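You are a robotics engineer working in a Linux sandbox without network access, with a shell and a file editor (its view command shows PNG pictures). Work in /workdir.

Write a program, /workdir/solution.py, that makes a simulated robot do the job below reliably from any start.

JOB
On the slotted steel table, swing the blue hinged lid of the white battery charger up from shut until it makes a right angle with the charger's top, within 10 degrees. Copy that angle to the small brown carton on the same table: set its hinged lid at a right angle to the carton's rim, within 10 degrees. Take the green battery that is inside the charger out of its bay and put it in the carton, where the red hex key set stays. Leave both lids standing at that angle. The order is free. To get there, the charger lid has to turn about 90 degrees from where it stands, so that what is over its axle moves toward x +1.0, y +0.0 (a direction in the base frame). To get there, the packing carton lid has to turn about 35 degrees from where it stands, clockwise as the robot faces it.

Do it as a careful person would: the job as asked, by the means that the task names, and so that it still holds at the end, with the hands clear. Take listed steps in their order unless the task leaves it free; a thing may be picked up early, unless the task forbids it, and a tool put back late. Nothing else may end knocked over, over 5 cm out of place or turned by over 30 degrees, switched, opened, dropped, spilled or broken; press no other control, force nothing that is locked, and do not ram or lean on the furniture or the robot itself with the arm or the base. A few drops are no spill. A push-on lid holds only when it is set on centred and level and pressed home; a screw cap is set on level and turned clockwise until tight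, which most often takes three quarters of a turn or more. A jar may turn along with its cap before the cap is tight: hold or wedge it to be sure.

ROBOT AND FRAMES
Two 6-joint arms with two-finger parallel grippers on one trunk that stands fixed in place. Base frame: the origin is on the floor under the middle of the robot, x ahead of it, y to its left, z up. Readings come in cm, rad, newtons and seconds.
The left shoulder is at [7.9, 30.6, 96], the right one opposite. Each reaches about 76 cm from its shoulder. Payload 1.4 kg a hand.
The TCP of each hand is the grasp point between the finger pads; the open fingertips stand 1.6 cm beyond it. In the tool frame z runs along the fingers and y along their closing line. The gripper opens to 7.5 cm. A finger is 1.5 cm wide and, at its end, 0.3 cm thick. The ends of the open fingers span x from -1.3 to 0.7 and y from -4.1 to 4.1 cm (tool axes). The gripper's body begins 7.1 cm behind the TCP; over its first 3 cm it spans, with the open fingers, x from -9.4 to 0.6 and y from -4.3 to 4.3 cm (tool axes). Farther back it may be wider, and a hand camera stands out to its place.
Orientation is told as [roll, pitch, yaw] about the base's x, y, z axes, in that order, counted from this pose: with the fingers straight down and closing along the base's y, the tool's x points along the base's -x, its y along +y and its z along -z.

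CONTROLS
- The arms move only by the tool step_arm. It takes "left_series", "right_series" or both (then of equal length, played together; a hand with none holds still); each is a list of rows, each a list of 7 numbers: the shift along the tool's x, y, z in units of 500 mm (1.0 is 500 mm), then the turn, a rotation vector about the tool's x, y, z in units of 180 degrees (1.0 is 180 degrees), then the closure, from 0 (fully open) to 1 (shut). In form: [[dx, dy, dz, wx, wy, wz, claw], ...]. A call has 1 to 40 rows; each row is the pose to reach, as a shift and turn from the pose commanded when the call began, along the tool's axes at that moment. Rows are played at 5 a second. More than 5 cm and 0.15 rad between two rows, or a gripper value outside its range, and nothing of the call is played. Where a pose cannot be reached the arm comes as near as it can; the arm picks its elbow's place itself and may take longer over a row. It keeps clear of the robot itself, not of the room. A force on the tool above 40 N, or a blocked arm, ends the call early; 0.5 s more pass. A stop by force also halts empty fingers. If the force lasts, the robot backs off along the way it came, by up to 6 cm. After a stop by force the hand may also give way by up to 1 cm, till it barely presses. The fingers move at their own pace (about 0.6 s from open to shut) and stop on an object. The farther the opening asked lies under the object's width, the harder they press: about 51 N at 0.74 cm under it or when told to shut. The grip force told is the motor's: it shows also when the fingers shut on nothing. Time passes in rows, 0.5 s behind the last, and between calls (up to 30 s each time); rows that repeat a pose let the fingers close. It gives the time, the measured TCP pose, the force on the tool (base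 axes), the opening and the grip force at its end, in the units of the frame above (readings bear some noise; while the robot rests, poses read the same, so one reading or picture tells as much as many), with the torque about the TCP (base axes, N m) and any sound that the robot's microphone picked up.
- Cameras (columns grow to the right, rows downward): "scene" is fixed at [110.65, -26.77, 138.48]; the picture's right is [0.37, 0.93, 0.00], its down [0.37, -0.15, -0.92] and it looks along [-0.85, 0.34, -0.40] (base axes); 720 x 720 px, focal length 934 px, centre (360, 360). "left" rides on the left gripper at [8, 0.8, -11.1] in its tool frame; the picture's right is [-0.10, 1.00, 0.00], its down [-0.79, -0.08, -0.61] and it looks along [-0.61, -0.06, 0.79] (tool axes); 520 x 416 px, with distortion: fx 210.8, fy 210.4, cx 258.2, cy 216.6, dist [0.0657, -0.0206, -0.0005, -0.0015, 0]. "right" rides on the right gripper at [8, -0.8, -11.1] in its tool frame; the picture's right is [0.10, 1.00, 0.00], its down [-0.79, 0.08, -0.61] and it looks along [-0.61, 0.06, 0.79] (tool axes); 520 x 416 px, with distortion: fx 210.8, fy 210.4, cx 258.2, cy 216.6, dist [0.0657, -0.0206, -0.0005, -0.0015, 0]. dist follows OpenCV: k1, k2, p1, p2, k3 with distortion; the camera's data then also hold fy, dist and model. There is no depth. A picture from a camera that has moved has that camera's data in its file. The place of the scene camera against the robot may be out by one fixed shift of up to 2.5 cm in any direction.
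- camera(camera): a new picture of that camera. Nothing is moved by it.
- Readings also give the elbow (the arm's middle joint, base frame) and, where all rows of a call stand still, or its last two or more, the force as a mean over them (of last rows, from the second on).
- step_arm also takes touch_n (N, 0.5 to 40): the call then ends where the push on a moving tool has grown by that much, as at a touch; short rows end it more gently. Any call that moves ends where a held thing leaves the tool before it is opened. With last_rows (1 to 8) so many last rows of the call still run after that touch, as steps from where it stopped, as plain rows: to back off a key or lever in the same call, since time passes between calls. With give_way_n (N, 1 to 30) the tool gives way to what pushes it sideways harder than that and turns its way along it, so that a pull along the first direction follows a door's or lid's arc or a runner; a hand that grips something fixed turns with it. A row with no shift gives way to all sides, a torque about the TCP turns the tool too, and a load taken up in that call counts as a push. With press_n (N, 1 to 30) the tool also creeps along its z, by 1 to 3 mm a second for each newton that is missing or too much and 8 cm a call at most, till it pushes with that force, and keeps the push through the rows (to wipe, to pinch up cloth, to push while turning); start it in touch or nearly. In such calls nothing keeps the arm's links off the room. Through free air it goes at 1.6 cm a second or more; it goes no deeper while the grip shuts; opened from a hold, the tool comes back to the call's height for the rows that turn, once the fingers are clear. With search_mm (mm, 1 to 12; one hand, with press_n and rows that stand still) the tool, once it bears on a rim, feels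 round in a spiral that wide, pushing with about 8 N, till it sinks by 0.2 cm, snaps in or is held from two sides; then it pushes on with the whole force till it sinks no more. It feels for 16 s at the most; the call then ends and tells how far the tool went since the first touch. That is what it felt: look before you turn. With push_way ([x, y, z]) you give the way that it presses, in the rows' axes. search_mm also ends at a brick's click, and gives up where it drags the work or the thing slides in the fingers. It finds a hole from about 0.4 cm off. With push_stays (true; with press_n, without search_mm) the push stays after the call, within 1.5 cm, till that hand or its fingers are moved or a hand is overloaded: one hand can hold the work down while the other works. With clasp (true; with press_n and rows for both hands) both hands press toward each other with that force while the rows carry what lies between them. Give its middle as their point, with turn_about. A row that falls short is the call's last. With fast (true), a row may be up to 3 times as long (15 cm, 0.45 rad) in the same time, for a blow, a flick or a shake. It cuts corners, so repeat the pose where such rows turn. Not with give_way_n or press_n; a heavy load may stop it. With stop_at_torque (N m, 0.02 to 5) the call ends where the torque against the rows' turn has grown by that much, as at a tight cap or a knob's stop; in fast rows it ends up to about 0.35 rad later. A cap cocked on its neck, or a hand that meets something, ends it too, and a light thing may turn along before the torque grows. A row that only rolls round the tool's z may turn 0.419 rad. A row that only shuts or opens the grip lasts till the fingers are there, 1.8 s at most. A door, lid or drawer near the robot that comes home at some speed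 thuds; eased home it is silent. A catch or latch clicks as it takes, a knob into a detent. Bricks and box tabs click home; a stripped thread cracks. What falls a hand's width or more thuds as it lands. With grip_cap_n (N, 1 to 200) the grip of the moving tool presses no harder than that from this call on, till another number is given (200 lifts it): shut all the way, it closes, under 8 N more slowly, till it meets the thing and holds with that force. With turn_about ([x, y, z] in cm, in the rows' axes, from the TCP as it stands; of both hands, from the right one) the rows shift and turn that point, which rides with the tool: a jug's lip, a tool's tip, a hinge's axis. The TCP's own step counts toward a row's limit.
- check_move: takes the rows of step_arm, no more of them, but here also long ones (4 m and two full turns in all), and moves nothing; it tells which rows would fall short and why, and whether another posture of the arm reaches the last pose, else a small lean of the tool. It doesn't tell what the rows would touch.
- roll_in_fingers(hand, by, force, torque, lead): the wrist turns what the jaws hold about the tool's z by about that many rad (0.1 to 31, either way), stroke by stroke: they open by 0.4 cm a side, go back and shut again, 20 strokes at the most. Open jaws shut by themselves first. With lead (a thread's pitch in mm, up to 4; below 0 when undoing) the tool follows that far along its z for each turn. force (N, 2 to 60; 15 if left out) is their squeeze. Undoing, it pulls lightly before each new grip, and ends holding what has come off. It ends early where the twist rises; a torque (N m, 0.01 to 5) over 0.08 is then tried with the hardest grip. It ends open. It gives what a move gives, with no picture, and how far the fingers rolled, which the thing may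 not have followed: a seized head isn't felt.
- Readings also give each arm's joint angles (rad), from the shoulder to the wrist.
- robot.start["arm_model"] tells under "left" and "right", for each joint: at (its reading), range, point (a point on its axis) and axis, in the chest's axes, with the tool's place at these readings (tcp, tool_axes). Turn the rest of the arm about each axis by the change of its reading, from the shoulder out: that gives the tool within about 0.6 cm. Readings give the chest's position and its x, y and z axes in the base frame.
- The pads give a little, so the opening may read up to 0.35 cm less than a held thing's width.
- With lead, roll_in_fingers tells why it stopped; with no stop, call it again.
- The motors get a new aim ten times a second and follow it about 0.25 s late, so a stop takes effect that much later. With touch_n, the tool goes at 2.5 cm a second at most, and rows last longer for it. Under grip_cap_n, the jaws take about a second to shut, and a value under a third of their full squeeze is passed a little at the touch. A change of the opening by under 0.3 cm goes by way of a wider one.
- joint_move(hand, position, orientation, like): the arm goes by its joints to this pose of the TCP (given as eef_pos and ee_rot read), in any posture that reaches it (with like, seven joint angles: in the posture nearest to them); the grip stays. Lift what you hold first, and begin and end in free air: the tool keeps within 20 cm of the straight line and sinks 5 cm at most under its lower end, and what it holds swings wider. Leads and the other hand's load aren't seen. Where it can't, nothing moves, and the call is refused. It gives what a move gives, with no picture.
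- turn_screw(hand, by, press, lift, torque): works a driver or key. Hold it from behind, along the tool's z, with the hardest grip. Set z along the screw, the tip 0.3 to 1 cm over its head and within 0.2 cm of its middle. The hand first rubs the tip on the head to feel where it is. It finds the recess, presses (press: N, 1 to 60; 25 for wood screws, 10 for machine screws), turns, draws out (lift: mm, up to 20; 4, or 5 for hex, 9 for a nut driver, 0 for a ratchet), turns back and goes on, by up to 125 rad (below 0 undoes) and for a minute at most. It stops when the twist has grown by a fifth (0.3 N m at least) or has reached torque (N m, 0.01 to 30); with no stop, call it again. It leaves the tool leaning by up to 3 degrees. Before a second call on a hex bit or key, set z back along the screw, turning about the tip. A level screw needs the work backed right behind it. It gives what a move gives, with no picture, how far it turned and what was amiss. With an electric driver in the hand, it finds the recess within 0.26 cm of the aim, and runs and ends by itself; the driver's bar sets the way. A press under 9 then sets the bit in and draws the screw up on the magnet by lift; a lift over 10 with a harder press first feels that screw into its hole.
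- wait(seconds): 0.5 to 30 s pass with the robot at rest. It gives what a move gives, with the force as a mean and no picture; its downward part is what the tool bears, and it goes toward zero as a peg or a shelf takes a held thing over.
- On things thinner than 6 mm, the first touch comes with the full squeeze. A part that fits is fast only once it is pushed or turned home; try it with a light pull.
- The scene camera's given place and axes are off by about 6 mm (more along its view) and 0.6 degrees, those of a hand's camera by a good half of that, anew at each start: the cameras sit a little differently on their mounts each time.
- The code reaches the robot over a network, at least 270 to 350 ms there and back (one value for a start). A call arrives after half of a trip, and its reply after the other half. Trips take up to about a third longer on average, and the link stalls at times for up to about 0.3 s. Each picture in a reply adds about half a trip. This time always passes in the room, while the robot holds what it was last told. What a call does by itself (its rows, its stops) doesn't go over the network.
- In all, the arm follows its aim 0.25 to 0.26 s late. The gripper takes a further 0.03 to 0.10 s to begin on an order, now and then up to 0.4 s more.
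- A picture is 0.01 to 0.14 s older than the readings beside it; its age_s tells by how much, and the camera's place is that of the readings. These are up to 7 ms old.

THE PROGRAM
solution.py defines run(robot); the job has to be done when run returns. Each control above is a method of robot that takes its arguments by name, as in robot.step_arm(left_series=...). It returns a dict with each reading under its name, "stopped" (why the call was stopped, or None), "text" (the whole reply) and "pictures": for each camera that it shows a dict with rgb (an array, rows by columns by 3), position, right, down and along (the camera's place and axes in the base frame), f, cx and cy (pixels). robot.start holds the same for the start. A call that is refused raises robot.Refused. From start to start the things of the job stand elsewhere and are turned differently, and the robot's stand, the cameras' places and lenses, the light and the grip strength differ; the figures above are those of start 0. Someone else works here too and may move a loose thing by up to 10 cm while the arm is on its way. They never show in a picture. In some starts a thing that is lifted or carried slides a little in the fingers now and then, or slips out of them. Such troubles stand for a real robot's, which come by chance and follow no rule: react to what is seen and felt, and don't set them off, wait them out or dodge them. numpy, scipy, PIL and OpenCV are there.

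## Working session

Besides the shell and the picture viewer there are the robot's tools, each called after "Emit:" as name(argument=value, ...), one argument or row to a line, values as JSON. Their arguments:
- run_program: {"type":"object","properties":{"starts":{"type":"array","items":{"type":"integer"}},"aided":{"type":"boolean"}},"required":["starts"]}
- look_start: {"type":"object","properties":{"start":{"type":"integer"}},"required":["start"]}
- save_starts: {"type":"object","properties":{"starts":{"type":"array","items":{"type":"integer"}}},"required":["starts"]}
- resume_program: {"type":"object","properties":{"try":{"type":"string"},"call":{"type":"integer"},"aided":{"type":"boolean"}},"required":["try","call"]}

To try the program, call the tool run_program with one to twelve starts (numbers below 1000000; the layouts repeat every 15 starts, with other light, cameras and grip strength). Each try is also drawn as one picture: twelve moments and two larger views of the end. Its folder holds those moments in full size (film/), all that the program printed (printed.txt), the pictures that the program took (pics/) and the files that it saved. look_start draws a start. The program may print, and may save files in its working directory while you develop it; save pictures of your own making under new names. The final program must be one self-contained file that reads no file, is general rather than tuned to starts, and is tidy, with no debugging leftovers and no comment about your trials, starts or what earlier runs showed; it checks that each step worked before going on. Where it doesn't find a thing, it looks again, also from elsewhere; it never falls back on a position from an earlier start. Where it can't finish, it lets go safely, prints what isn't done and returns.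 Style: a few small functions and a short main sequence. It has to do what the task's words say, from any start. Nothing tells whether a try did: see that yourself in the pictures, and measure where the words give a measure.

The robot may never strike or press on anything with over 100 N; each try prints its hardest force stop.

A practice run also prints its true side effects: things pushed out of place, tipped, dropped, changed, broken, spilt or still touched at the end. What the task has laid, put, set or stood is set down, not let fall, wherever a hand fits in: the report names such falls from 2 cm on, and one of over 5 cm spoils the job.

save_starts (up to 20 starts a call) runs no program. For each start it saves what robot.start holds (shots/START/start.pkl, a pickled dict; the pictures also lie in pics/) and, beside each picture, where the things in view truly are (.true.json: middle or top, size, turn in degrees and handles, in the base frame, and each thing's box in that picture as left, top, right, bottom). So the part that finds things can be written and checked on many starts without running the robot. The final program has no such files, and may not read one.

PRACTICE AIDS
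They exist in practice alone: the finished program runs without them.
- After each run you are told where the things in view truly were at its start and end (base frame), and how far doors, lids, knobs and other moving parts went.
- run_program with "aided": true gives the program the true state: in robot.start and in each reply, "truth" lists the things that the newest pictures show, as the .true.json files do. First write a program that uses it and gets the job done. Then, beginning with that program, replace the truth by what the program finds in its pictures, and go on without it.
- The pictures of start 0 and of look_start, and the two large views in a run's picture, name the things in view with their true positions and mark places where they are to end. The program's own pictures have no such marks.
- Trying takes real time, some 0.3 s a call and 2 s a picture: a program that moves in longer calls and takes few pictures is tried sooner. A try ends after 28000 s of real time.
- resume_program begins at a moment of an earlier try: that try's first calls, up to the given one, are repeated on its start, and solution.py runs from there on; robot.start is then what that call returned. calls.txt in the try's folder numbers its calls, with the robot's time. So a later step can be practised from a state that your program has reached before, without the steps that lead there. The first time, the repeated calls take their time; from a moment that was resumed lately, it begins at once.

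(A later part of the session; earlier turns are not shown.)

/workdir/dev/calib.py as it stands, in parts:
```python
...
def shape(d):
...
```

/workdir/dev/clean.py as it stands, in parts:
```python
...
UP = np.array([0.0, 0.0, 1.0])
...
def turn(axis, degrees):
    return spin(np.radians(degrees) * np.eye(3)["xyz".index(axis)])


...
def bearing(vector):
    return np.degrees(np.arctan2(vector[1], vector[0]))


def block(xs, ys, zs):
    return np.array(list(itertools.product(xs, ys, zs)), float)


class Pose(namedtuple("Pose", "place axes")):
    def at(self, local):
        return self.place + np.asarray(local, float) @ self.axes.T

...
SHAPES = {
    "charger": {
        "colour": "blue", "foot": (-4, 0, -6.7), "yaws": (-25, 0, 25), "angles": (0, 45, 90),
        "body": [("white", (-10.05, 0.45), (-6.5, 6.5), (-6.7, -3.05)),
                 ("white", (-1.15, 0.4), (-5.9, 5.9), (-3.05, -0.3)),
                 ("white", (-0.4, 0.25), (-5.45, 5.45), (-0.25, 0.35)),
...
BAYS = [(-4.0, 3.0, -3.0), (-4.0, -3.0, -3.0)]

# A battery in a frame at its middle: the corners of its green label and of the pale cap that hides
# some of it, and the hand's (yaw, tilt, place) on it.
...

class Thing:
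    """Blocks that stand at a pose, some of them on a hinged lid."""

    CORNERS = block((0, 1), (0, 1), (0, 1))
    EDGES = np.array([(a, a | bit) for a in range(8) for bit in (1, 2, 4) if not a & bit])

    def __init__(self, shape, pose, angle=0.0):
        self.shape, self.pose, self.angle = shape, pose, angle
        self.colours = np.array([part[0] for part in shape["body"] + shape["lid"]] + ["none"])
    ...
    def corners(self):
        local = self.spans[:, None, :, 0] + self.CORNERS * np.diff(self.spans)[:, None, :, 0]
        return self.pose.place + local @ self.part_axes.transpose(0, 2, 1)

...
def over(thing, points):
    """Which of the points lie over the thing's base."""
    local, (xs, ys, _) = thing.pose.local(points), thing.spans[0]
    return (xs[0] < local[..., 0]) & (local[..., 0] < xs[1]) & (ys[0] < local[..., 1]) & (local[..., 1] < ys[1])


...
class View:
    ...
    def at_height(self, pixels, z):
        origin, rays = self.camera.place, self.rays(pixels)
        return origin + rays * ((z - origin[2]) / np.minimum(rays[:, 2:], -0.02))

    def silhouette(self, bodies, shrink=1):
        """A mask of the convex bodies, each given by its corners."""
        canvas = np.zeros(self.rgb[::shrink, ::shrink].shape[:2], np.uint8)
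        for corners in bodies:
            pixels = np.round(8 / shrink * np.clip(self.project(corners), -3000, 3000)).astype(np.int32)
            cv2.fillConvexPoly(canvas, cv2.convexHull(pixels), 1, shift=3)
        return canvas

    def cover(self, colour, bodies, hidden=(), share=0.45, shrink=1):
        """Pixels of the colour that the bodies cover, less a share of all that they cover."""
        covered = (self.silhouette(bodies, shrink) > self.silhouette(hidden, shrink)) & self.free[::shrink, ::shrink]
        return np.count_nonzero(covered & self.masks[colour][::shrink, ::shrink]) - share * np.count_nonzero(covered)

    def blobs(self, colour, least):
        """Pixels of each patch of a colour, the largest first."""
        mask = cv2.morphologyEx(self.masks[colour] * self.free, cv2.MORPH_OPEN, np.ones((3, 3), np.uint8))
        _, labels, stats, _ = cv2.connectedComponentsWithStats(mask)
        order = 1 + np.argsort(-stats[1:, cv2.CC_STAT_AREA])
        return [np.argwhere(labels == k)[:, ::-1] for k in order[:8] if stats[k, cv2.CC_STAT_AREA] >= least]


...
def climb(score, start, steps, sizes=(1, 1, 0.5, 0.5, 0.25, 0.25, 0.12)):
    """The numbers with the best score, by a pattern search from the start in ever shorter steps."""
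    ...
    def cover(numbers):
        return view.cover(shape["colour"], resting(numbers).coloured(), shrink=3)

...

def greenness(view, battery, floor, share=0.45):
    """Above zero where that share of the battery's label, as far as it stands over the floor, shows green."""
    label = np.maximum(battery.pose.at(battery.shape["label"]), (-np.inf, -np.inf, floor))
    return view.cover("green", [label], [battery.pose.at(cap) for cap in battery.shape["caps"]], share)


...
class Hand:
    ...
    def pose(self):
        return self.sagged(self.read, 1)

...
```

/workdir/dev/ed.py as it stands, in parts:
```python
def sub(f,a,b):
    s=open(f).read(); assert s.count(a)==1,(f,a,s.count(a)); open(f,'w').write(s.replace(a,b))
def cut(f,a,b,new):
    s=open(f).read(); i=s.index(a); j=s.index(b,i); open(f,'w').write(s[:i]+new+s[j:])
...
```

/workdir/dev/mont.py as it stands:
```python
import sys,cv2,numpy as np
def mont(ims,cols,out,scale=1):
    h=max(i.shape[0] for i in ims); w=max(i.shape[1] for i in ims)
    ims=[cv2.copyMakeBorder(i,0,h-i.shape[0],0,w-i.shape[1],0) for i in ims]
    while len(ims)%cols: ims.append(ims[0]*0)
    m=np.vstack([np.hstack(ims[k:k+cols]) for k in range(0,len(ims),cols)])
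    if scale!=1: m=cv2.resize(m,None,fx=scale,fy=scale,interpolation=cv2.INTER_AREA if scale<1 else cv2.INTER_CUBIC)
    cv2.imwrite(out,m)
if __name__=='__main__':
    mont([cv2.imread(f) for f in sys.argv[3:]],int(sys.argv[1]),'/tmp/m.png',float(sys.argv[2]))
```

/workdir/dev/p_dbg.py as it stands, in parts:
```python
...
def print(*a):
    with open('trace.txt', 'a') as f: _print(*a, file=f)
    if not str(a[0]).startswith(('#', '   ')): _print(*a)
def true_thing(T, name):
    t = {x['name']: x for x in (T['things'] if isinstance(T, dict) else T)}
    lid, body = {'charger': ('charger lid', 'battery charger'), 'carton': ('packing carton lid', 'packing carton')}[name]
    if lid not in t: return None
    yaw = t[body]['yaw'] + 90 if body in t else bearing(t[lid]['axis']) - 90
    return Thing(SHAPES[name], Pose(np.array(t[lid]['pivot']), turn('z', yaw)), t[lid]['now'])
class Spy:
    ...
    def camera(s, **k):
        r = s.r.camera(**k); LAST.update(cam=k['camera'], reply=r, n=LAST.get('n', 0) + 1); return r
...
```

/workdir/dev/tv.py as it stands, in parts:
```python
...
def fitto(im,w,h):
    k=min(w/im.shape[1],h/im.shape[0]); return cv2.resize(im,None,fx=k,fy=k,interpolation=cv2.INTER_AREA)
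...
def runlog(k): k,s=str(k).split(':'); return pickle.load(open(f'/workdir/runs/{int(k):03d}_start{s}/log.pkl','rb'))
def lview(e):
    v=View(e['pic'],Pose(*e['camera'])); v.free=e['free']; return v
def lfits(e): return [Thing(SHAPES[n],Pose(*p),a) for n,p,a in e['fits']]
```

View /tmp/m.png

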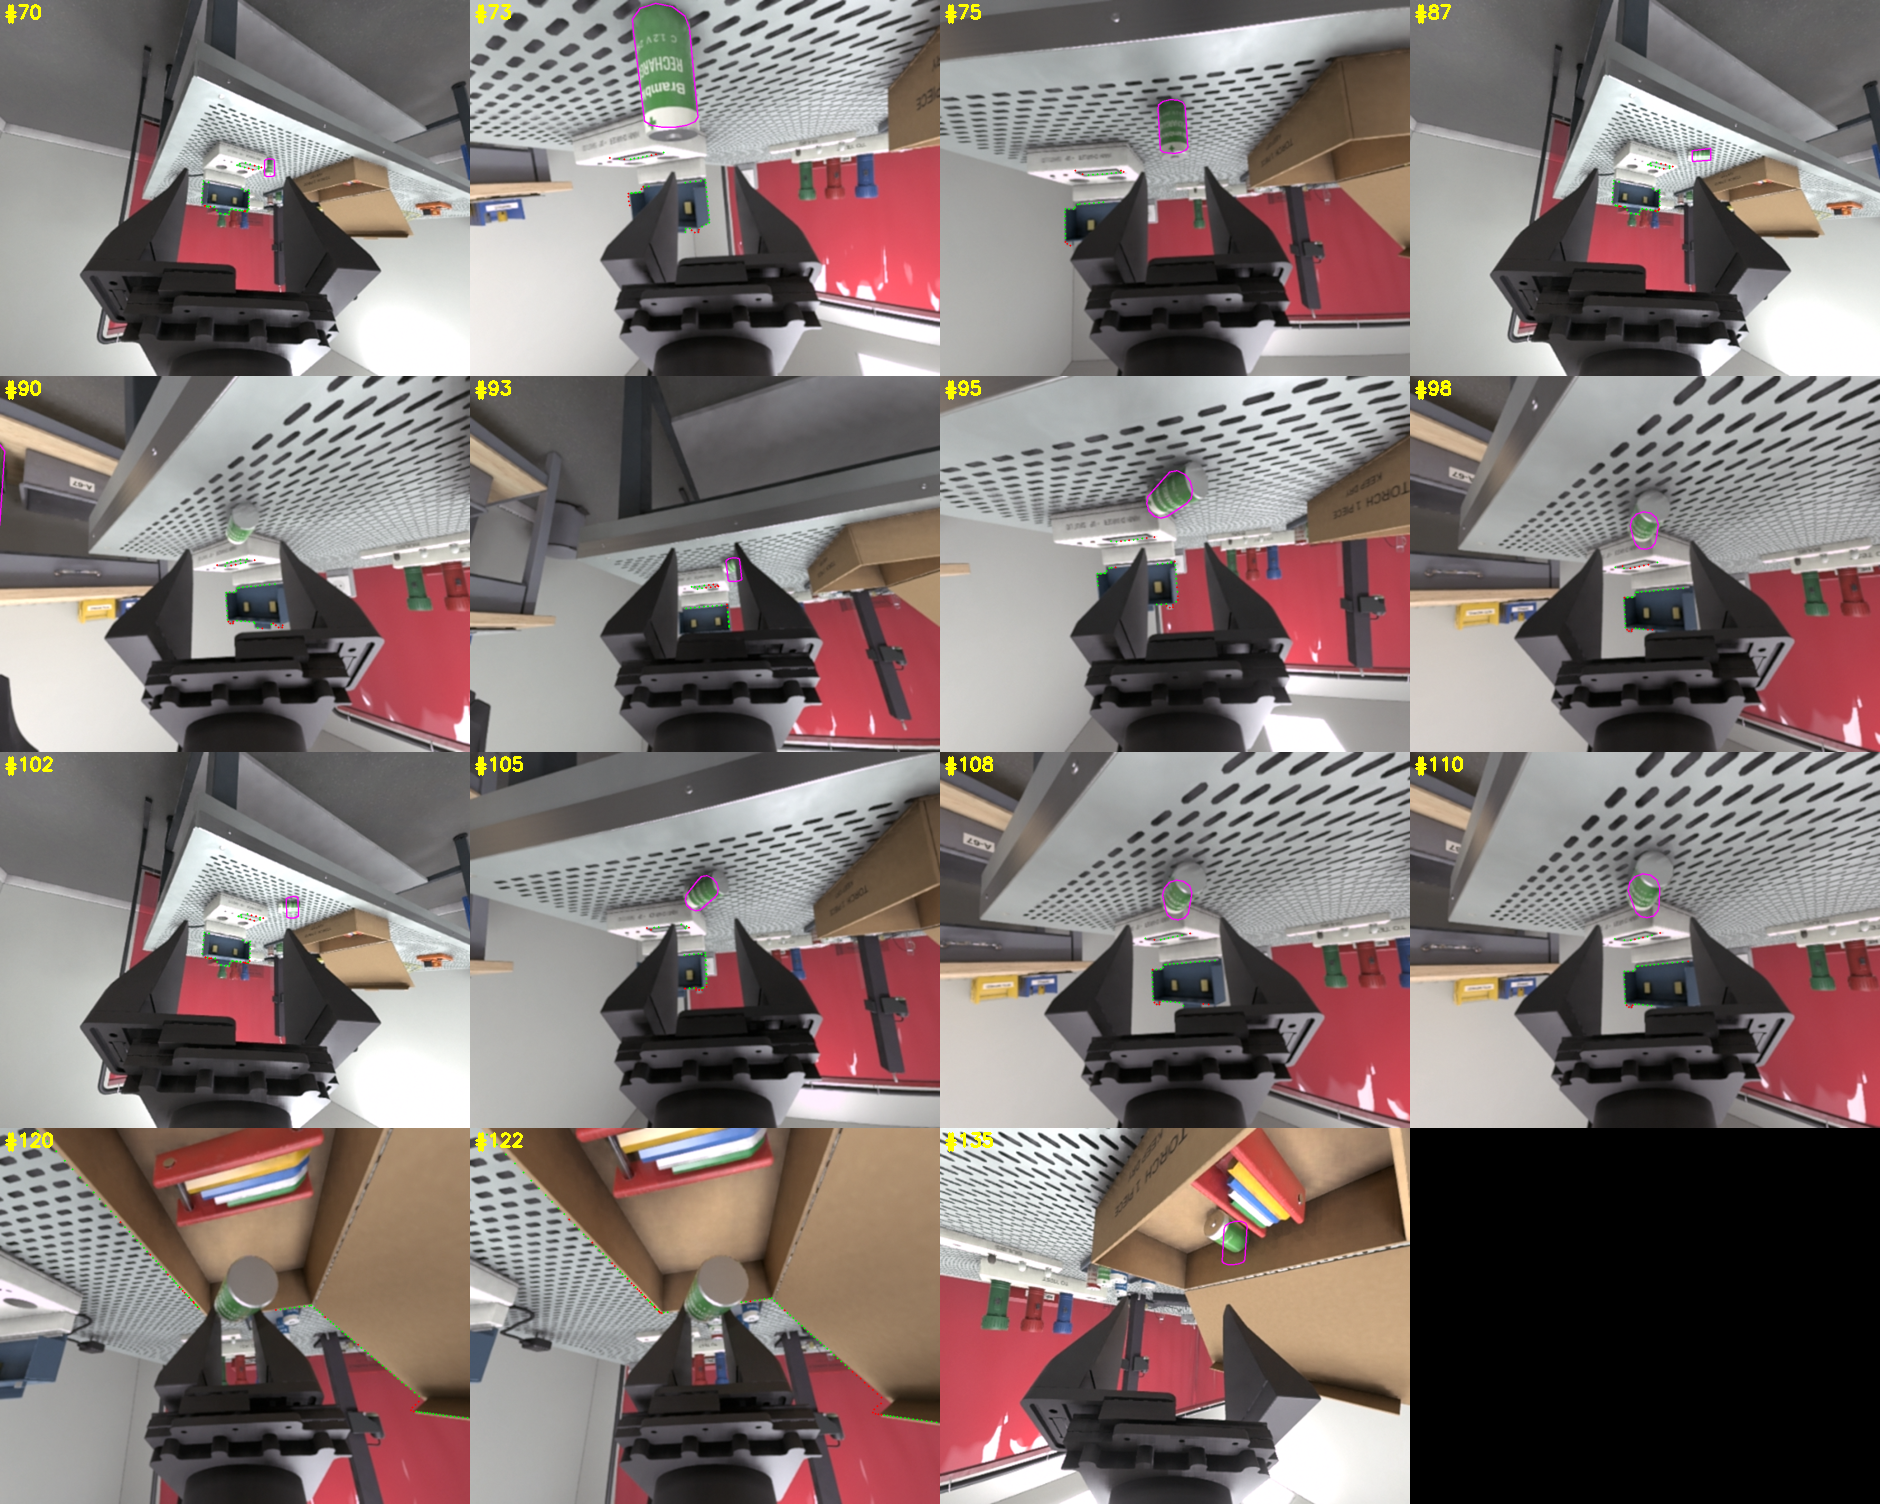

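```bash
cd /workdir/dev; python3 - <<'E'
from tv import *
L=runlog('22:308')
for e in L:
    if 40<e['n']<92:
        print(e['n'],e['cam'],[(x['centre'],x.get('yaw'),x.get('tilt')) for x in e['truth'] or [] if x['name']=='rechargeable battery'], e.get('pose',[None])[0])
ims=[]
for n,box in ((73,(150,0,290,170)),(95,(190,70,330,200)),(110,(190,80,330,210)),(120,(190,110,330,240)),(135,(230,60,370,190))):
    e=[x for x in L if x['n']==n][0]; im=e['pic']['rgb'][box[1]:box[3],box[0]:box[2],::-1]
    ims.append(cv2.resize(im,None,fx=3,fy=3,interpolation=cv2.INTER_CUBIC))
mont(ims,3,'/tmp/m.png')
print([x for x in L[0]['truth'] if 'batt' in x['name']])
print([x for x in L[-1]['truth'] if 'batt' in x['name']])
E
ls ../runs/022_start308/film; grep -l "left the tool" ../runs/*/trace.txt
```

```text
41 right [([60.9, -19.0, 88.7], -90.0, 0), ([79.5, 9.9, 87.9], -65.0, 0)] [ 55.78 -18.27  93.1 ]
48 scene [([57.6, -19.2, 94.9], -90.0, 1), ([79.5, 9.9, 87.9], -65.0, 0)] None
50 scene [([57.5, -19.1, 94.9], -90.0, 1), ([79.5, 9.9, 87.9], -65.0, 0)] None
51 scene [([57.5, -19.1, 94.9], -90.0, 1), ([79.5, 9.9, 87.9], -65.0, 0)] None
53 scene [([57.5, -13.2, 87.5], -81.0, 0), ([79.5, 9.9, 87.9], -65.0, 0)] None
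55 right [([57.5, -13.2, 87.5], -81.0, 0), ([79.5, 9.9, 87.9], -65.0, 0)] [56.47 10.56 97.68]
57 right [([57.5, -13.2, 87.5], -81.0, 0), ([79.5, 9.9, 87.9], -65.0, 0)] [56.52 10.66 97.74]
62 right [([57.5, -13.2, 87.5], -81.0, 0), ([79.5, 9.9, 87.9], -65.0, 0)] [56.62 10.5  96.82]
63 scene [([57.5, -13.2, 87.5], -81.0, 0), ([79.5, 9.9, 87.9], -65.0, 0)] None
67 scene [([57.5, -13.2, 87.5], -81.0, 0), ([79.5, 9.9, 87.9], -65.0, 0)] None
70 right [([57.5, -13.2, 87.5], -81.0, 0)] [ 31.81 -36.16 102.76]
73 left [([48.8, -9.1, 87.5], -82.0, 0), ([79.5, 9.9, 87.9], -65.0, 0)] [54.46 -9.51 92.66]
75 left [([48.8, -9.1, 87.5], -82.0, 0), ([79.5, 9.9, 87.9], -65.0, 0)] [46.47 -8.69 93.37]
84 scene [([51.0, -12.8, 86.3], -145.0, 90), ([79.5, 9.9, 87.9], -65.0, 0)] None
87 right [([51.0, -12.8, 86.3], -145.0, 90)] [ 31.81 -36.16 102.76]
90 left [([51.0, -12.8, 86.3], -145.0, 90), ([79.5, 9.9, 87.9], -65.0, 0)] [47.71 -9.2  91.15]
[{'name': 'battery charger', 'centre': [60.2, -22.0, 88.2], 'size': [13.0, 10.5, 6.4], 'yaw': -90.0, 'tilt': 0, 'foot_top_z': [85.0, 91.4]}, {'name': 'battery charger cord', 'centre': [72.9, -25.9, 86.5], 'corners': [[79.9, -30.0, 88.2], [71.6, -22.0, 85.5], [65.6, -25.0, 86.7], [79.9, -30.0, 88.2]], 'top_z': 88.2}, {'name': 'alkaline battery', 'centre': [74.3, 15.8, 87.9], 'size': [2.6, 2.6, 5.0], 'yaw': -140.0, 'tilt': 0, 'foot_top_z': [85.4, 90.4]}, {'name': 'alkaline battery', 'centre': [74.3, 10.1, 87.9], 'size': [2.6, 2.6, 5.0], 'yaw': -115.0, 'tilt': 0, 'foot_top_z': [85.4, 90.4]}, {'name': 'battery charger plug', 'centre': [82.9, -30.0, 87.1], 'size': [3.6, 4.0, 4.3], 'yaw': -90.0, 'tilt': 2, 'foot_top_z': [84.9, 89.4]}, {'name': 'battery tray', 'centre': [79.5, 13.0, 85.8], 'size': [11.5, 16.0, 1.6], 'yaw': -88.0, 'tilt': 0, 'foot_top_z': [85.0,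 86.6]}, {'name': 'rechargeable battery', 'centre': [79.5, 9.9, 87.9], 'size': [2.6, 2.6, 5.0], 'yaw': -65.0, 'tilt': 0, 'foot_top_z': [85.4, 90.4]}]
[{'name': 'rechargeable battery', 'centre': [57.2, 14.4, 86.6], 'size': [2.6, 2.6, 5.0], 'yaw': 1.0, 'tilt': 90, 'foot_top_z': [84.9, 88.3]}, {'name': 'battery charger', 'centre': [60.1, -22.0, 88.2], 'size': [13.0, 10.5, 6.4], 'yaw': -90.0, 'tilt': 0, 'foot_top_z': [85.0, 91.4]}]
00_0s.png
01_34s.png
02_61s.png
03_99s.png
04_123s.png
05_198s.png
06_229s.png
07_317s.png
08_371s.png
09_469s.png
10_525s.png
11_529s.png
../runs/011_start105/trace.txt
../runs/011_start107/trace.txt
../runs/011_start111/trace.txt
../runs/011_start116/trace.txt
../runs/017_start303/trace.txt
../runs/017_start308/trace.txt
../runs/017_start310/trace.txt
../runs/018_start307/trace.txt
../runs/018_start312/trace.txt
../runs/020_start307/trace.txt
../runs/021_start126/trace.txt
../runs/021_start307/trace.txt
../runs/022_start308/trace.txt
```

View /tmp/m.png

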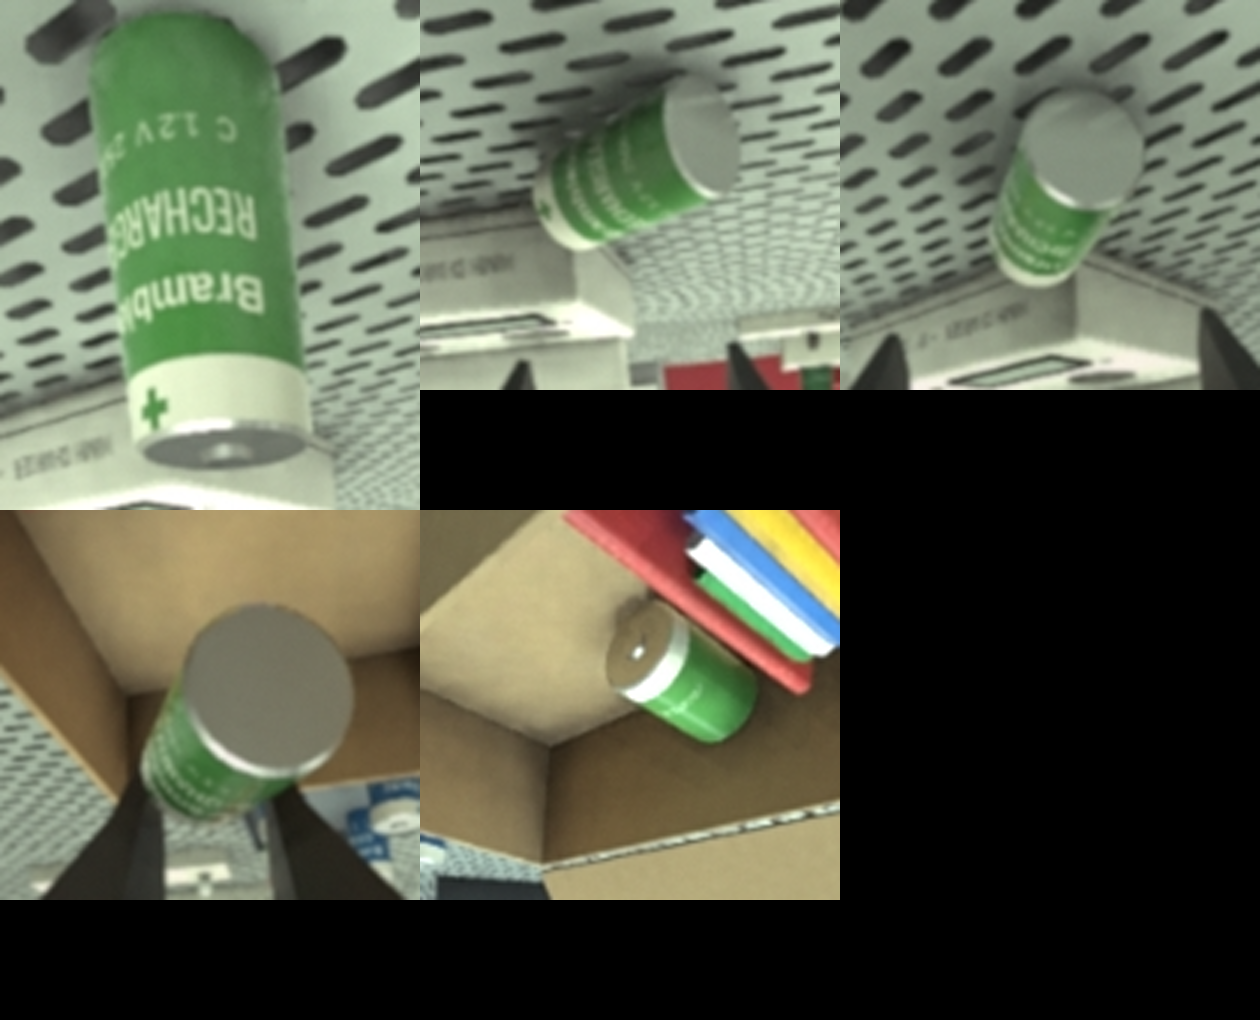

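```bash
cd /workdir/dev; cp -r p_*.py old/; python3 - <<'E'
from tv import *
L=runlog('22:308')
ims=[]
for n in (70,87,90,93,102,105,133,135):
    e=[x for x in L if x['n']==n][0]; v=lview(e); im=np.clip(v.rgb,0,255).astype(np.uint8)[:,:,::-1].copy()
    im[v.masks['green']&(v.free>0)]=(255,0,255)
    print(n,[(len(b),b.mean(0).round(),v.at_height(b.mean(0),86.8)[0].round()) for b in v.blobs('green',25)])
    ims.append(fitto(im,520,416))
mont(ims,4,'/tmp/m.png')
E
```

```text
70 [(107, array([298., 184.]), array([ 58., -12.,  87.])), (64, array([245., 244.]), array([208.,  46.,  87.]))]
87 [(199, array([322., 170.]), array([ 49., -12.,  87.])), (62, array([245., 244.]), array([201.,  43.,  87.]))]
90 [(851, array([461., 236.]), array([369., -18., 102.])), (352, array([263., 173.]), array([ 53., -13.,  87.])), (261, array([  2., 106.]), array([ 37., -13.,  87.]))]
93 [(63, array([285., 208.]), array([ 52., -14.,  87.]))]
102 [(184, array([322., 170.]), array([ 49., -13.,  87.])), (65, array([245., 243.]), array([199.,  42.,  87.]))]
105 [(766, array([257., 154.]), array([ 52., -13.,  87.]))]
133 [(736, array([208., 622.]), array([78.,  8., 87.]))]
135 [(1120, array([ 63., 197.]), array([231.,  -5.,  87.])), (804, array([325., 122.]), array([57., 17., 87.])), (226, array([339.,  94.]), array([53., 14., 87.])), (171, array([181., 160.]), array([84., 12., 87.]))]
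```

View /tmp/m.png

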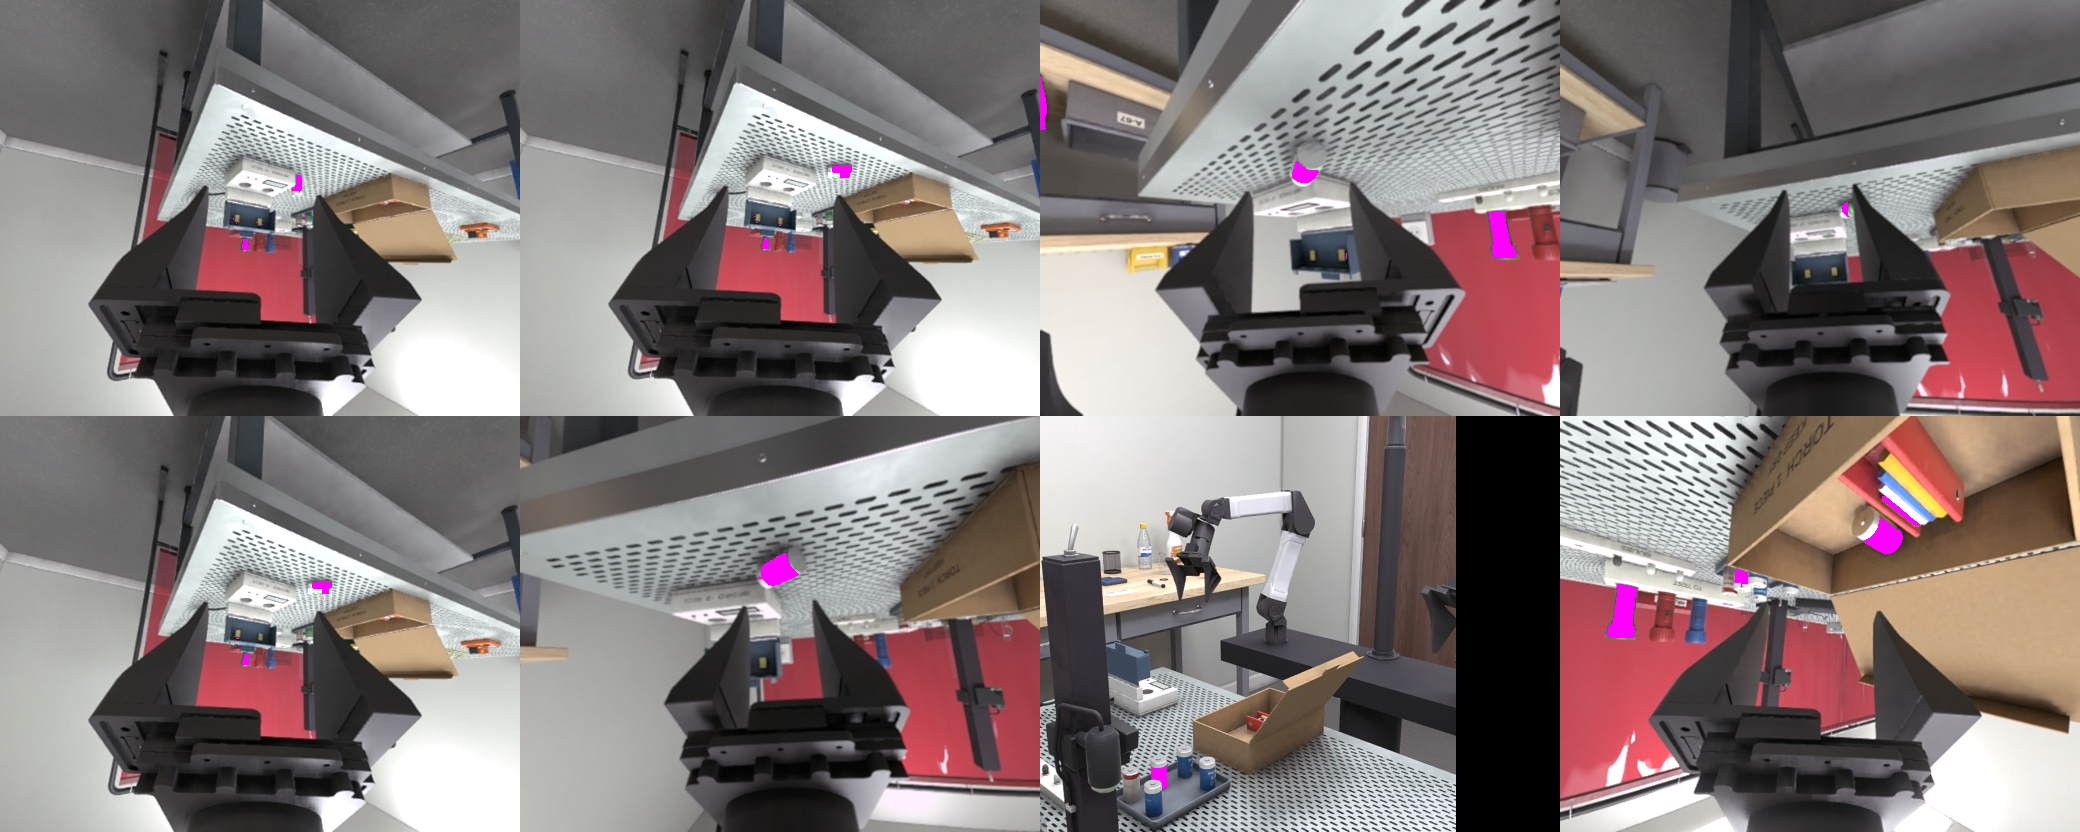

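```bash
cd /workdir/dev; cat ed.py mk.sh; python3 - <<'E'
from ed import *
cut(S,"# A battery in a frame at its middle","class Thing:",'''# A battery in a frame at its middle: the corners of its green label and of its pale ends, which may hide some of it,
# and the hand's (yaw, tilt, place) on it.
RIM = np.array([(1.3 * np.cos(a), 1.3 * np.sin(a), 0) for a in np.arange(12) * np.pi / 6])
LABEL, CAP, FOOT = (np.vstack([RIM + z * UP for z in span]) for span in ((-2.4, 1.5), (1.5, 2.5), (-2.5, -2.4)))
STANDING = {"body": [("green", (-1.3, 1.3), (-1.3, 1.3), (-2.5, 2.5))], "lid": [],
            "height": 2.5, "opening": 4.6, "label": LABEL, "ends": [CAP, FOOT],
            "grasps": [(yaw, tilt, (-0.6, 0, 1.8)) for yaw in (0, -8, 8, -25, 25, -50, 50) for tilt in (55, 35, 45)]}
LYING = {"body": [("green", (-2.5, 2.5), (-1.3, 1.3), (-1.3, 1.3))], "lid": [],
         "height": 1.3, "opening": 7.0, "label": LABEL[:, ::-1], "ends": [CAP[:, ::-1], FOOT[:, ::-1]],
         "grasps": [(yaw, tilt, (0, 0, 0.6)) for yaw in (0, 180, 90, -90) for tilt in (15, 0, 30, 45)]}


''')
sub(V,'''    def silhouette(self''','''    def pixel_area(self, place):
        """The area, across the line of sight, that a pixel shows at the place."""
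        local = self.camera.local(place)
        return max(local[2], 0) ** 3 / norm(local) / self.lens[0, 0] ** 2

    def silhouette(self''')
s=open(V).read(); s=s[:s.index("def greenness")]+'''def greenness(view, battery, floor):
    """Above zero where about half of the battery's label, as far as it stands over the floor, shows green."""
    eye = battery.pose.local(view.camera.place)
    ends = [battery.pose.at(end) for end in battery.shape["ends"] if (eye - end.mean(0)) @ end.mean(0) > 0]
    return view.cover("green", [np.maximum(battery.pose.at(battery.shape["label"]), (-np.inf, -np.inf, floor))], ends)


def green_spots(view, floor):
    spots = (view.at_height(blob.mean(0), floor + 1.8)[0] for blob in view.blobs("green", 25))
    return list(filter(in_workspace, spots))


def batteries_in_bays(view, charger):
    """For each bay, how well a battery in it fits the view, and that battery."""
    batteries = [Thing(STANDING, Pose(charger.pose.at(bay), charger.pose.axes)) for bay in BAYS]
    return [(greenness(view, battery, battery.pose.place[2]), battery) for battery in batteries]


def battery_in_carton(view, carton, keys):
    """How much green shows through the carton's mouth beside the keys, and a battery that stands for it."""
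    mouth = carton.pose.at(block((-13.7, -0.4), (-10.7, 10.7), [0]))
    green = view.cover("green", [mouth], keys.corners() if keys else [], share=0) * (view.camera.place[2] > mouth[0, 2] + 1)
    return 0.5 * green, Thing(STANDING, Pose(carton.pose.at((-7, 0, -3.3)), carton.pose.axes))


def loose_battery(view, spot, floor):
    """How well a battery that stands or lies on this floor can fit the green near the spot, and that battery."""
    def fit(shape, yaw, step):
        def resting(numbers):
            return Thing(shape, Pose(np.r_[numbers[:2], floor + shape["height"]], turn("z", numbers[2])))

        best = resting(climb(lambda numbers: greenness(view, resting(numbers), floor), (*spot[:2], yaw), (0.4, 0.4, step)))
        return greenness(view, best, floor) - 5, best

    standing, lying = fit(STANDING, 0, 0), max((fit(LYING, yaw, 20) for yaw in range(0, 360, 45)), key=lambda f: f[0])
    return standing if 1.15 * standing[0] + 20 > lying[0] else lying
'''
open(V,'w').write(s)
E
cat > t13.py <<'E'
# loose battery fits on all logged views with truth
from tv import *
import os
rows=[]
for d in sorted(glob.glob('/workdir/runs/*/log.pkl')):
    name=d.split('/')[-2]
    if int(name[:3])<int(sys.argv[1]) or (len(sys.argv)>2 and sys.argv[2] not in name): continue
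    for e in pickle.load(open(d,'rb')):
        if not e.get('truth') or 'camera' not in e: continue
        B=[x for x in e['truth'] if x['name']=='rechargeable battery' and x['centre'][0]<68]
        if not B or B[0]['centre'][2]>87.6 or B[0]['centre'][2]<86.1: continue
        b=B[0]; c=np.array(b['centre']); v=lview(e)
        Tc=true_thing(e['truth'],'carton'); 
        if Tc and over(Tc,c): continue
        T=true_thing(e['truth'],'charger'); F=[f for f in lfits(e) if f.shape is SHAPES['charger']]
        off=(F[0].pose.place-T.pose.place)*[1,1,0] if T and F else np.zeros(3)
        sp=[s for s in green_spots(v,85.1) if norm((s-c-off)[:2])<5]
        if not sp: print(name,e['n'],e['cam'],'no spot'); continue
        t=time.time(); m,f=loose_battery(v,sp[0],85.1)
        print(name,e['n'],e['cam'],'d %.0f'%norm(v.camera.place-c),'true',b['tilt'],b['yaw'],'fit','S' if f.shape is STANDING else 'L %.0f'%bearing(f.pose.axes[:,0]),'err',(f.pose.place-c-off)[:2],'px %.0f cm2 %.2f'%(m,m*v.pixel_area(f.pose.place)),'t %.1f'%(time.time()-t))
E
./mk.sh dev; python3 t13.py 11
```

```text
def sub(f,a,b):
    s=open(f).read(); assert s.count(a)==1,(f,a,s.count(a)); open(f,'w').write(s.replace(a,b))
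def cut(f,a,b,new):
    s=open(f).read(); i=s.index(a); j=s.index(b,i); open(f,'w').write(s[:i]+new+s[j:])
H='p_hand.py'; J='p_job.py'; V='p_see.py'; S='p_shapes.py'; D='p_dbg.py'
#!/bin/sh
cd /workdir/dev
cat p_head.py p_shapes.py p_see.py p_hand.py p_job.py > clean.py
if [ "$1" = final ]; then cp clean.py ../solution.py; else cat clean.py p_dbg.py $2 > ../solution.py; fi
python3 -m py_compile ../solution.py; wc -l clean.py
981 clean.py
014_start120 43 right d 55 true 0 -59.0 fit S err [-0.9  -0.54] px 21 cm2 1.04 t 0.6
014_start120 46 right d 19 true 0 -59.0 fit S err [-0.27 -0.26] px 721 cm2 4.92 t 0.7
014_start120 48 right d 17 true 0 -59.0 fit S err [-0.11 -0.26] px 903 cm2 4.72 t 0.5
014_start120 51 right d 55 true 0 -59.0 fit S err [-0.39  0.23] px 76 cm2 3.75 t 0.4
014_start120 54 right d 18 true 0 -59.0 fit S err [-0.35 -0.27] px 775 cm2 4.79 t 0.5
014_start120 56 right d 18 true 0 -59.0 fit S err [-0.08 -0.06] px 803 cm2 4.95 t 0.5
014_start120 59 right no spot
014_start120 60 scene d 81 true 0 -59.0 fit S err [0.31 0.12] px 384 cm2 3.93 t 0.9
014_start120 63 left d 20 true 0 -59.0 fit S err [1.16 1.66] px 586 cm2 4.60 t 0.4
014_start122 48 right d 55 true 0 -71.0 fit S err [0.34 0.62] px 76 cm2 3.88 t 0.4
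014_start122 51 left d 22 true 0 -71.0 fit S err [-0.25  0.6 ] px 444 cm2 4.32 t 0.5
014_start122 53 left d 21 true 0 -71.0 fit S err [-0.28  0.66] px 554 cm2 4.36 t 0.5
016_start300 45 right d 54 true 0 -56.0 fit S err [-0.3  -0.37] px 85 cm2 4.08 t 0.4
016_start300 48 right d 18 true 0 -56.0 fit S err [-0.32 -0.17] px 787 cm2 4.95 t 0.3
016_start300 51 right d 20 true 0 -56.0 fit S err [-0.01  0.16] px 533 cm2 4.15 t 0.4
016_start300 69 right d 54 true 0 -29.0 fit S err [0.03 0.18] px 84 cm2 4.14 t 0.3
016_start300 72 left d 20 true 0 -29.0 fit S err [-0.03  0.11] px 524 cm2 4.23 t 0.3
017_start302 45 right d 57 true 0 -57.0 fit S err [-0.36 -0.08] px 76 cm2 3.98 t 0.4
017_start302 48 left d 22 true 0 -57.0 fit S err [-0.15  0.26] px 457 cm2 4.20 t 0.3
017_start302 50 left d 21 true 0 -57.0 fit S err [-0.11  0.37] px 500 cm2 4.20 t 0.4
022_start308 53 scene d 125 true 0 -81.0 fit S err [0.34 0.27] px 301 cm2 4.65 t 0.7
022_start308 55 right no spot
022_start308 57 right no spot
022_start308 62 right no spot
022_start308 63 scene d 125 true 0 -81.0 fit S err [0.33 0.24] px 293 cm2 4.53 t 0.8
022_start308 67 scene d 125 true 0 -81.0 fit S err [0.31 0.27] px 292 cm2 4.52 t 0.7
022_start308 70 right d 51 true 0 -81.0 fit S err [0.33 0.46] px 18 cm2 1.03 t 0.4
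022_start308 73 left d 10 true 0 -82.0 fit S err [0.21 0.09] px 3548 cm2 5.85 t 0.5
022_start308 75 left d 18 true 0 -82.0 fit S err [ 0.24 -0.18] px 673 cm2 4.68 t 0.5
022_start308 84 scene d 129 true 90 -145.0 fit L -58 err [0.17 0.41] px 276 cm2 4.60 t 0.7
022_start308 87 right d 47 true 90 -145.0 fit L -45 err [0.27 0.28] px 70 cm2 3.01 t 0.3
022_start308 90 left d 20 true 90 -145.0 fit L 125 err [-0.61  0.85] px 154 cm2 1.18 t 0.5
022_start308 93 left d 34 true 90 -145.0 fit L 135 err [-1.17  1.22] px 32 cm2 0.86 t 0.4
022_start308 95 left d 16 true 90 -145.0 fit L 125 err [-0.82  0.96] px 754 cm2 3.62 t 0.4
022_start308 98 left d 17 true 90 -145.0 fit L 128 err [-1.07  1.41] px 270 cm2 1.41 t 0.4
022_start308 101 scene d 129 true 90 -145.0 fit L -60 err [0.01 0.28] px 273 cm2 4.57 t 0.7
022_start308 102 right d 47 true 90 -145.0 fit L -68 err [ 0.22 -0.52] px 58 cm2 2.41 t 0.3
022_start308 105 left d 22 true 90 -145.0 fit L -55 err [ 0.26 -0.04] px 379 cm2 3.84 t 0.4
022_start308 108 left d 17 true 90 -145.0 fit L 127 err [-0.4   0.58] px 312 cm2 1.64 t 0.4
022_start308 110 left d 15 true 90 -145.0 fit L -55 err [-0.12  0.12] px 382 cm2 1.89 t 0.5
022_start308 116 scene d 128 true 90 -143.0 fit L 130 err [-0.15  1.1 ] px 212 cm2 3.50 t 0.7
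022_start308 117 scene d 128 true 90 -143.0 fit L -65 err [0.12 0.61] px 211 cm2 3.50 t 0.7
022_start308 118 scene d 128 true 90 -143.0 fit L -58 err [0.25 0.47] px 215 cm2 3.55 t 0.7
022_start310 63 right d 58 true 0 -54.0 fit S err [-0.33 -0.29] px 84 cm2 4.80 t 0.5
022_start310 66 left d 21 true 0 -54.0 fit S err [-0.33  0.32] px 527 cm2 4.77 t 0.5
022_start310 68 left d 18 true 0 -54.0 fit S err [-0.36  0.4 ] px 734 cm2 4.92 t 0.5
```

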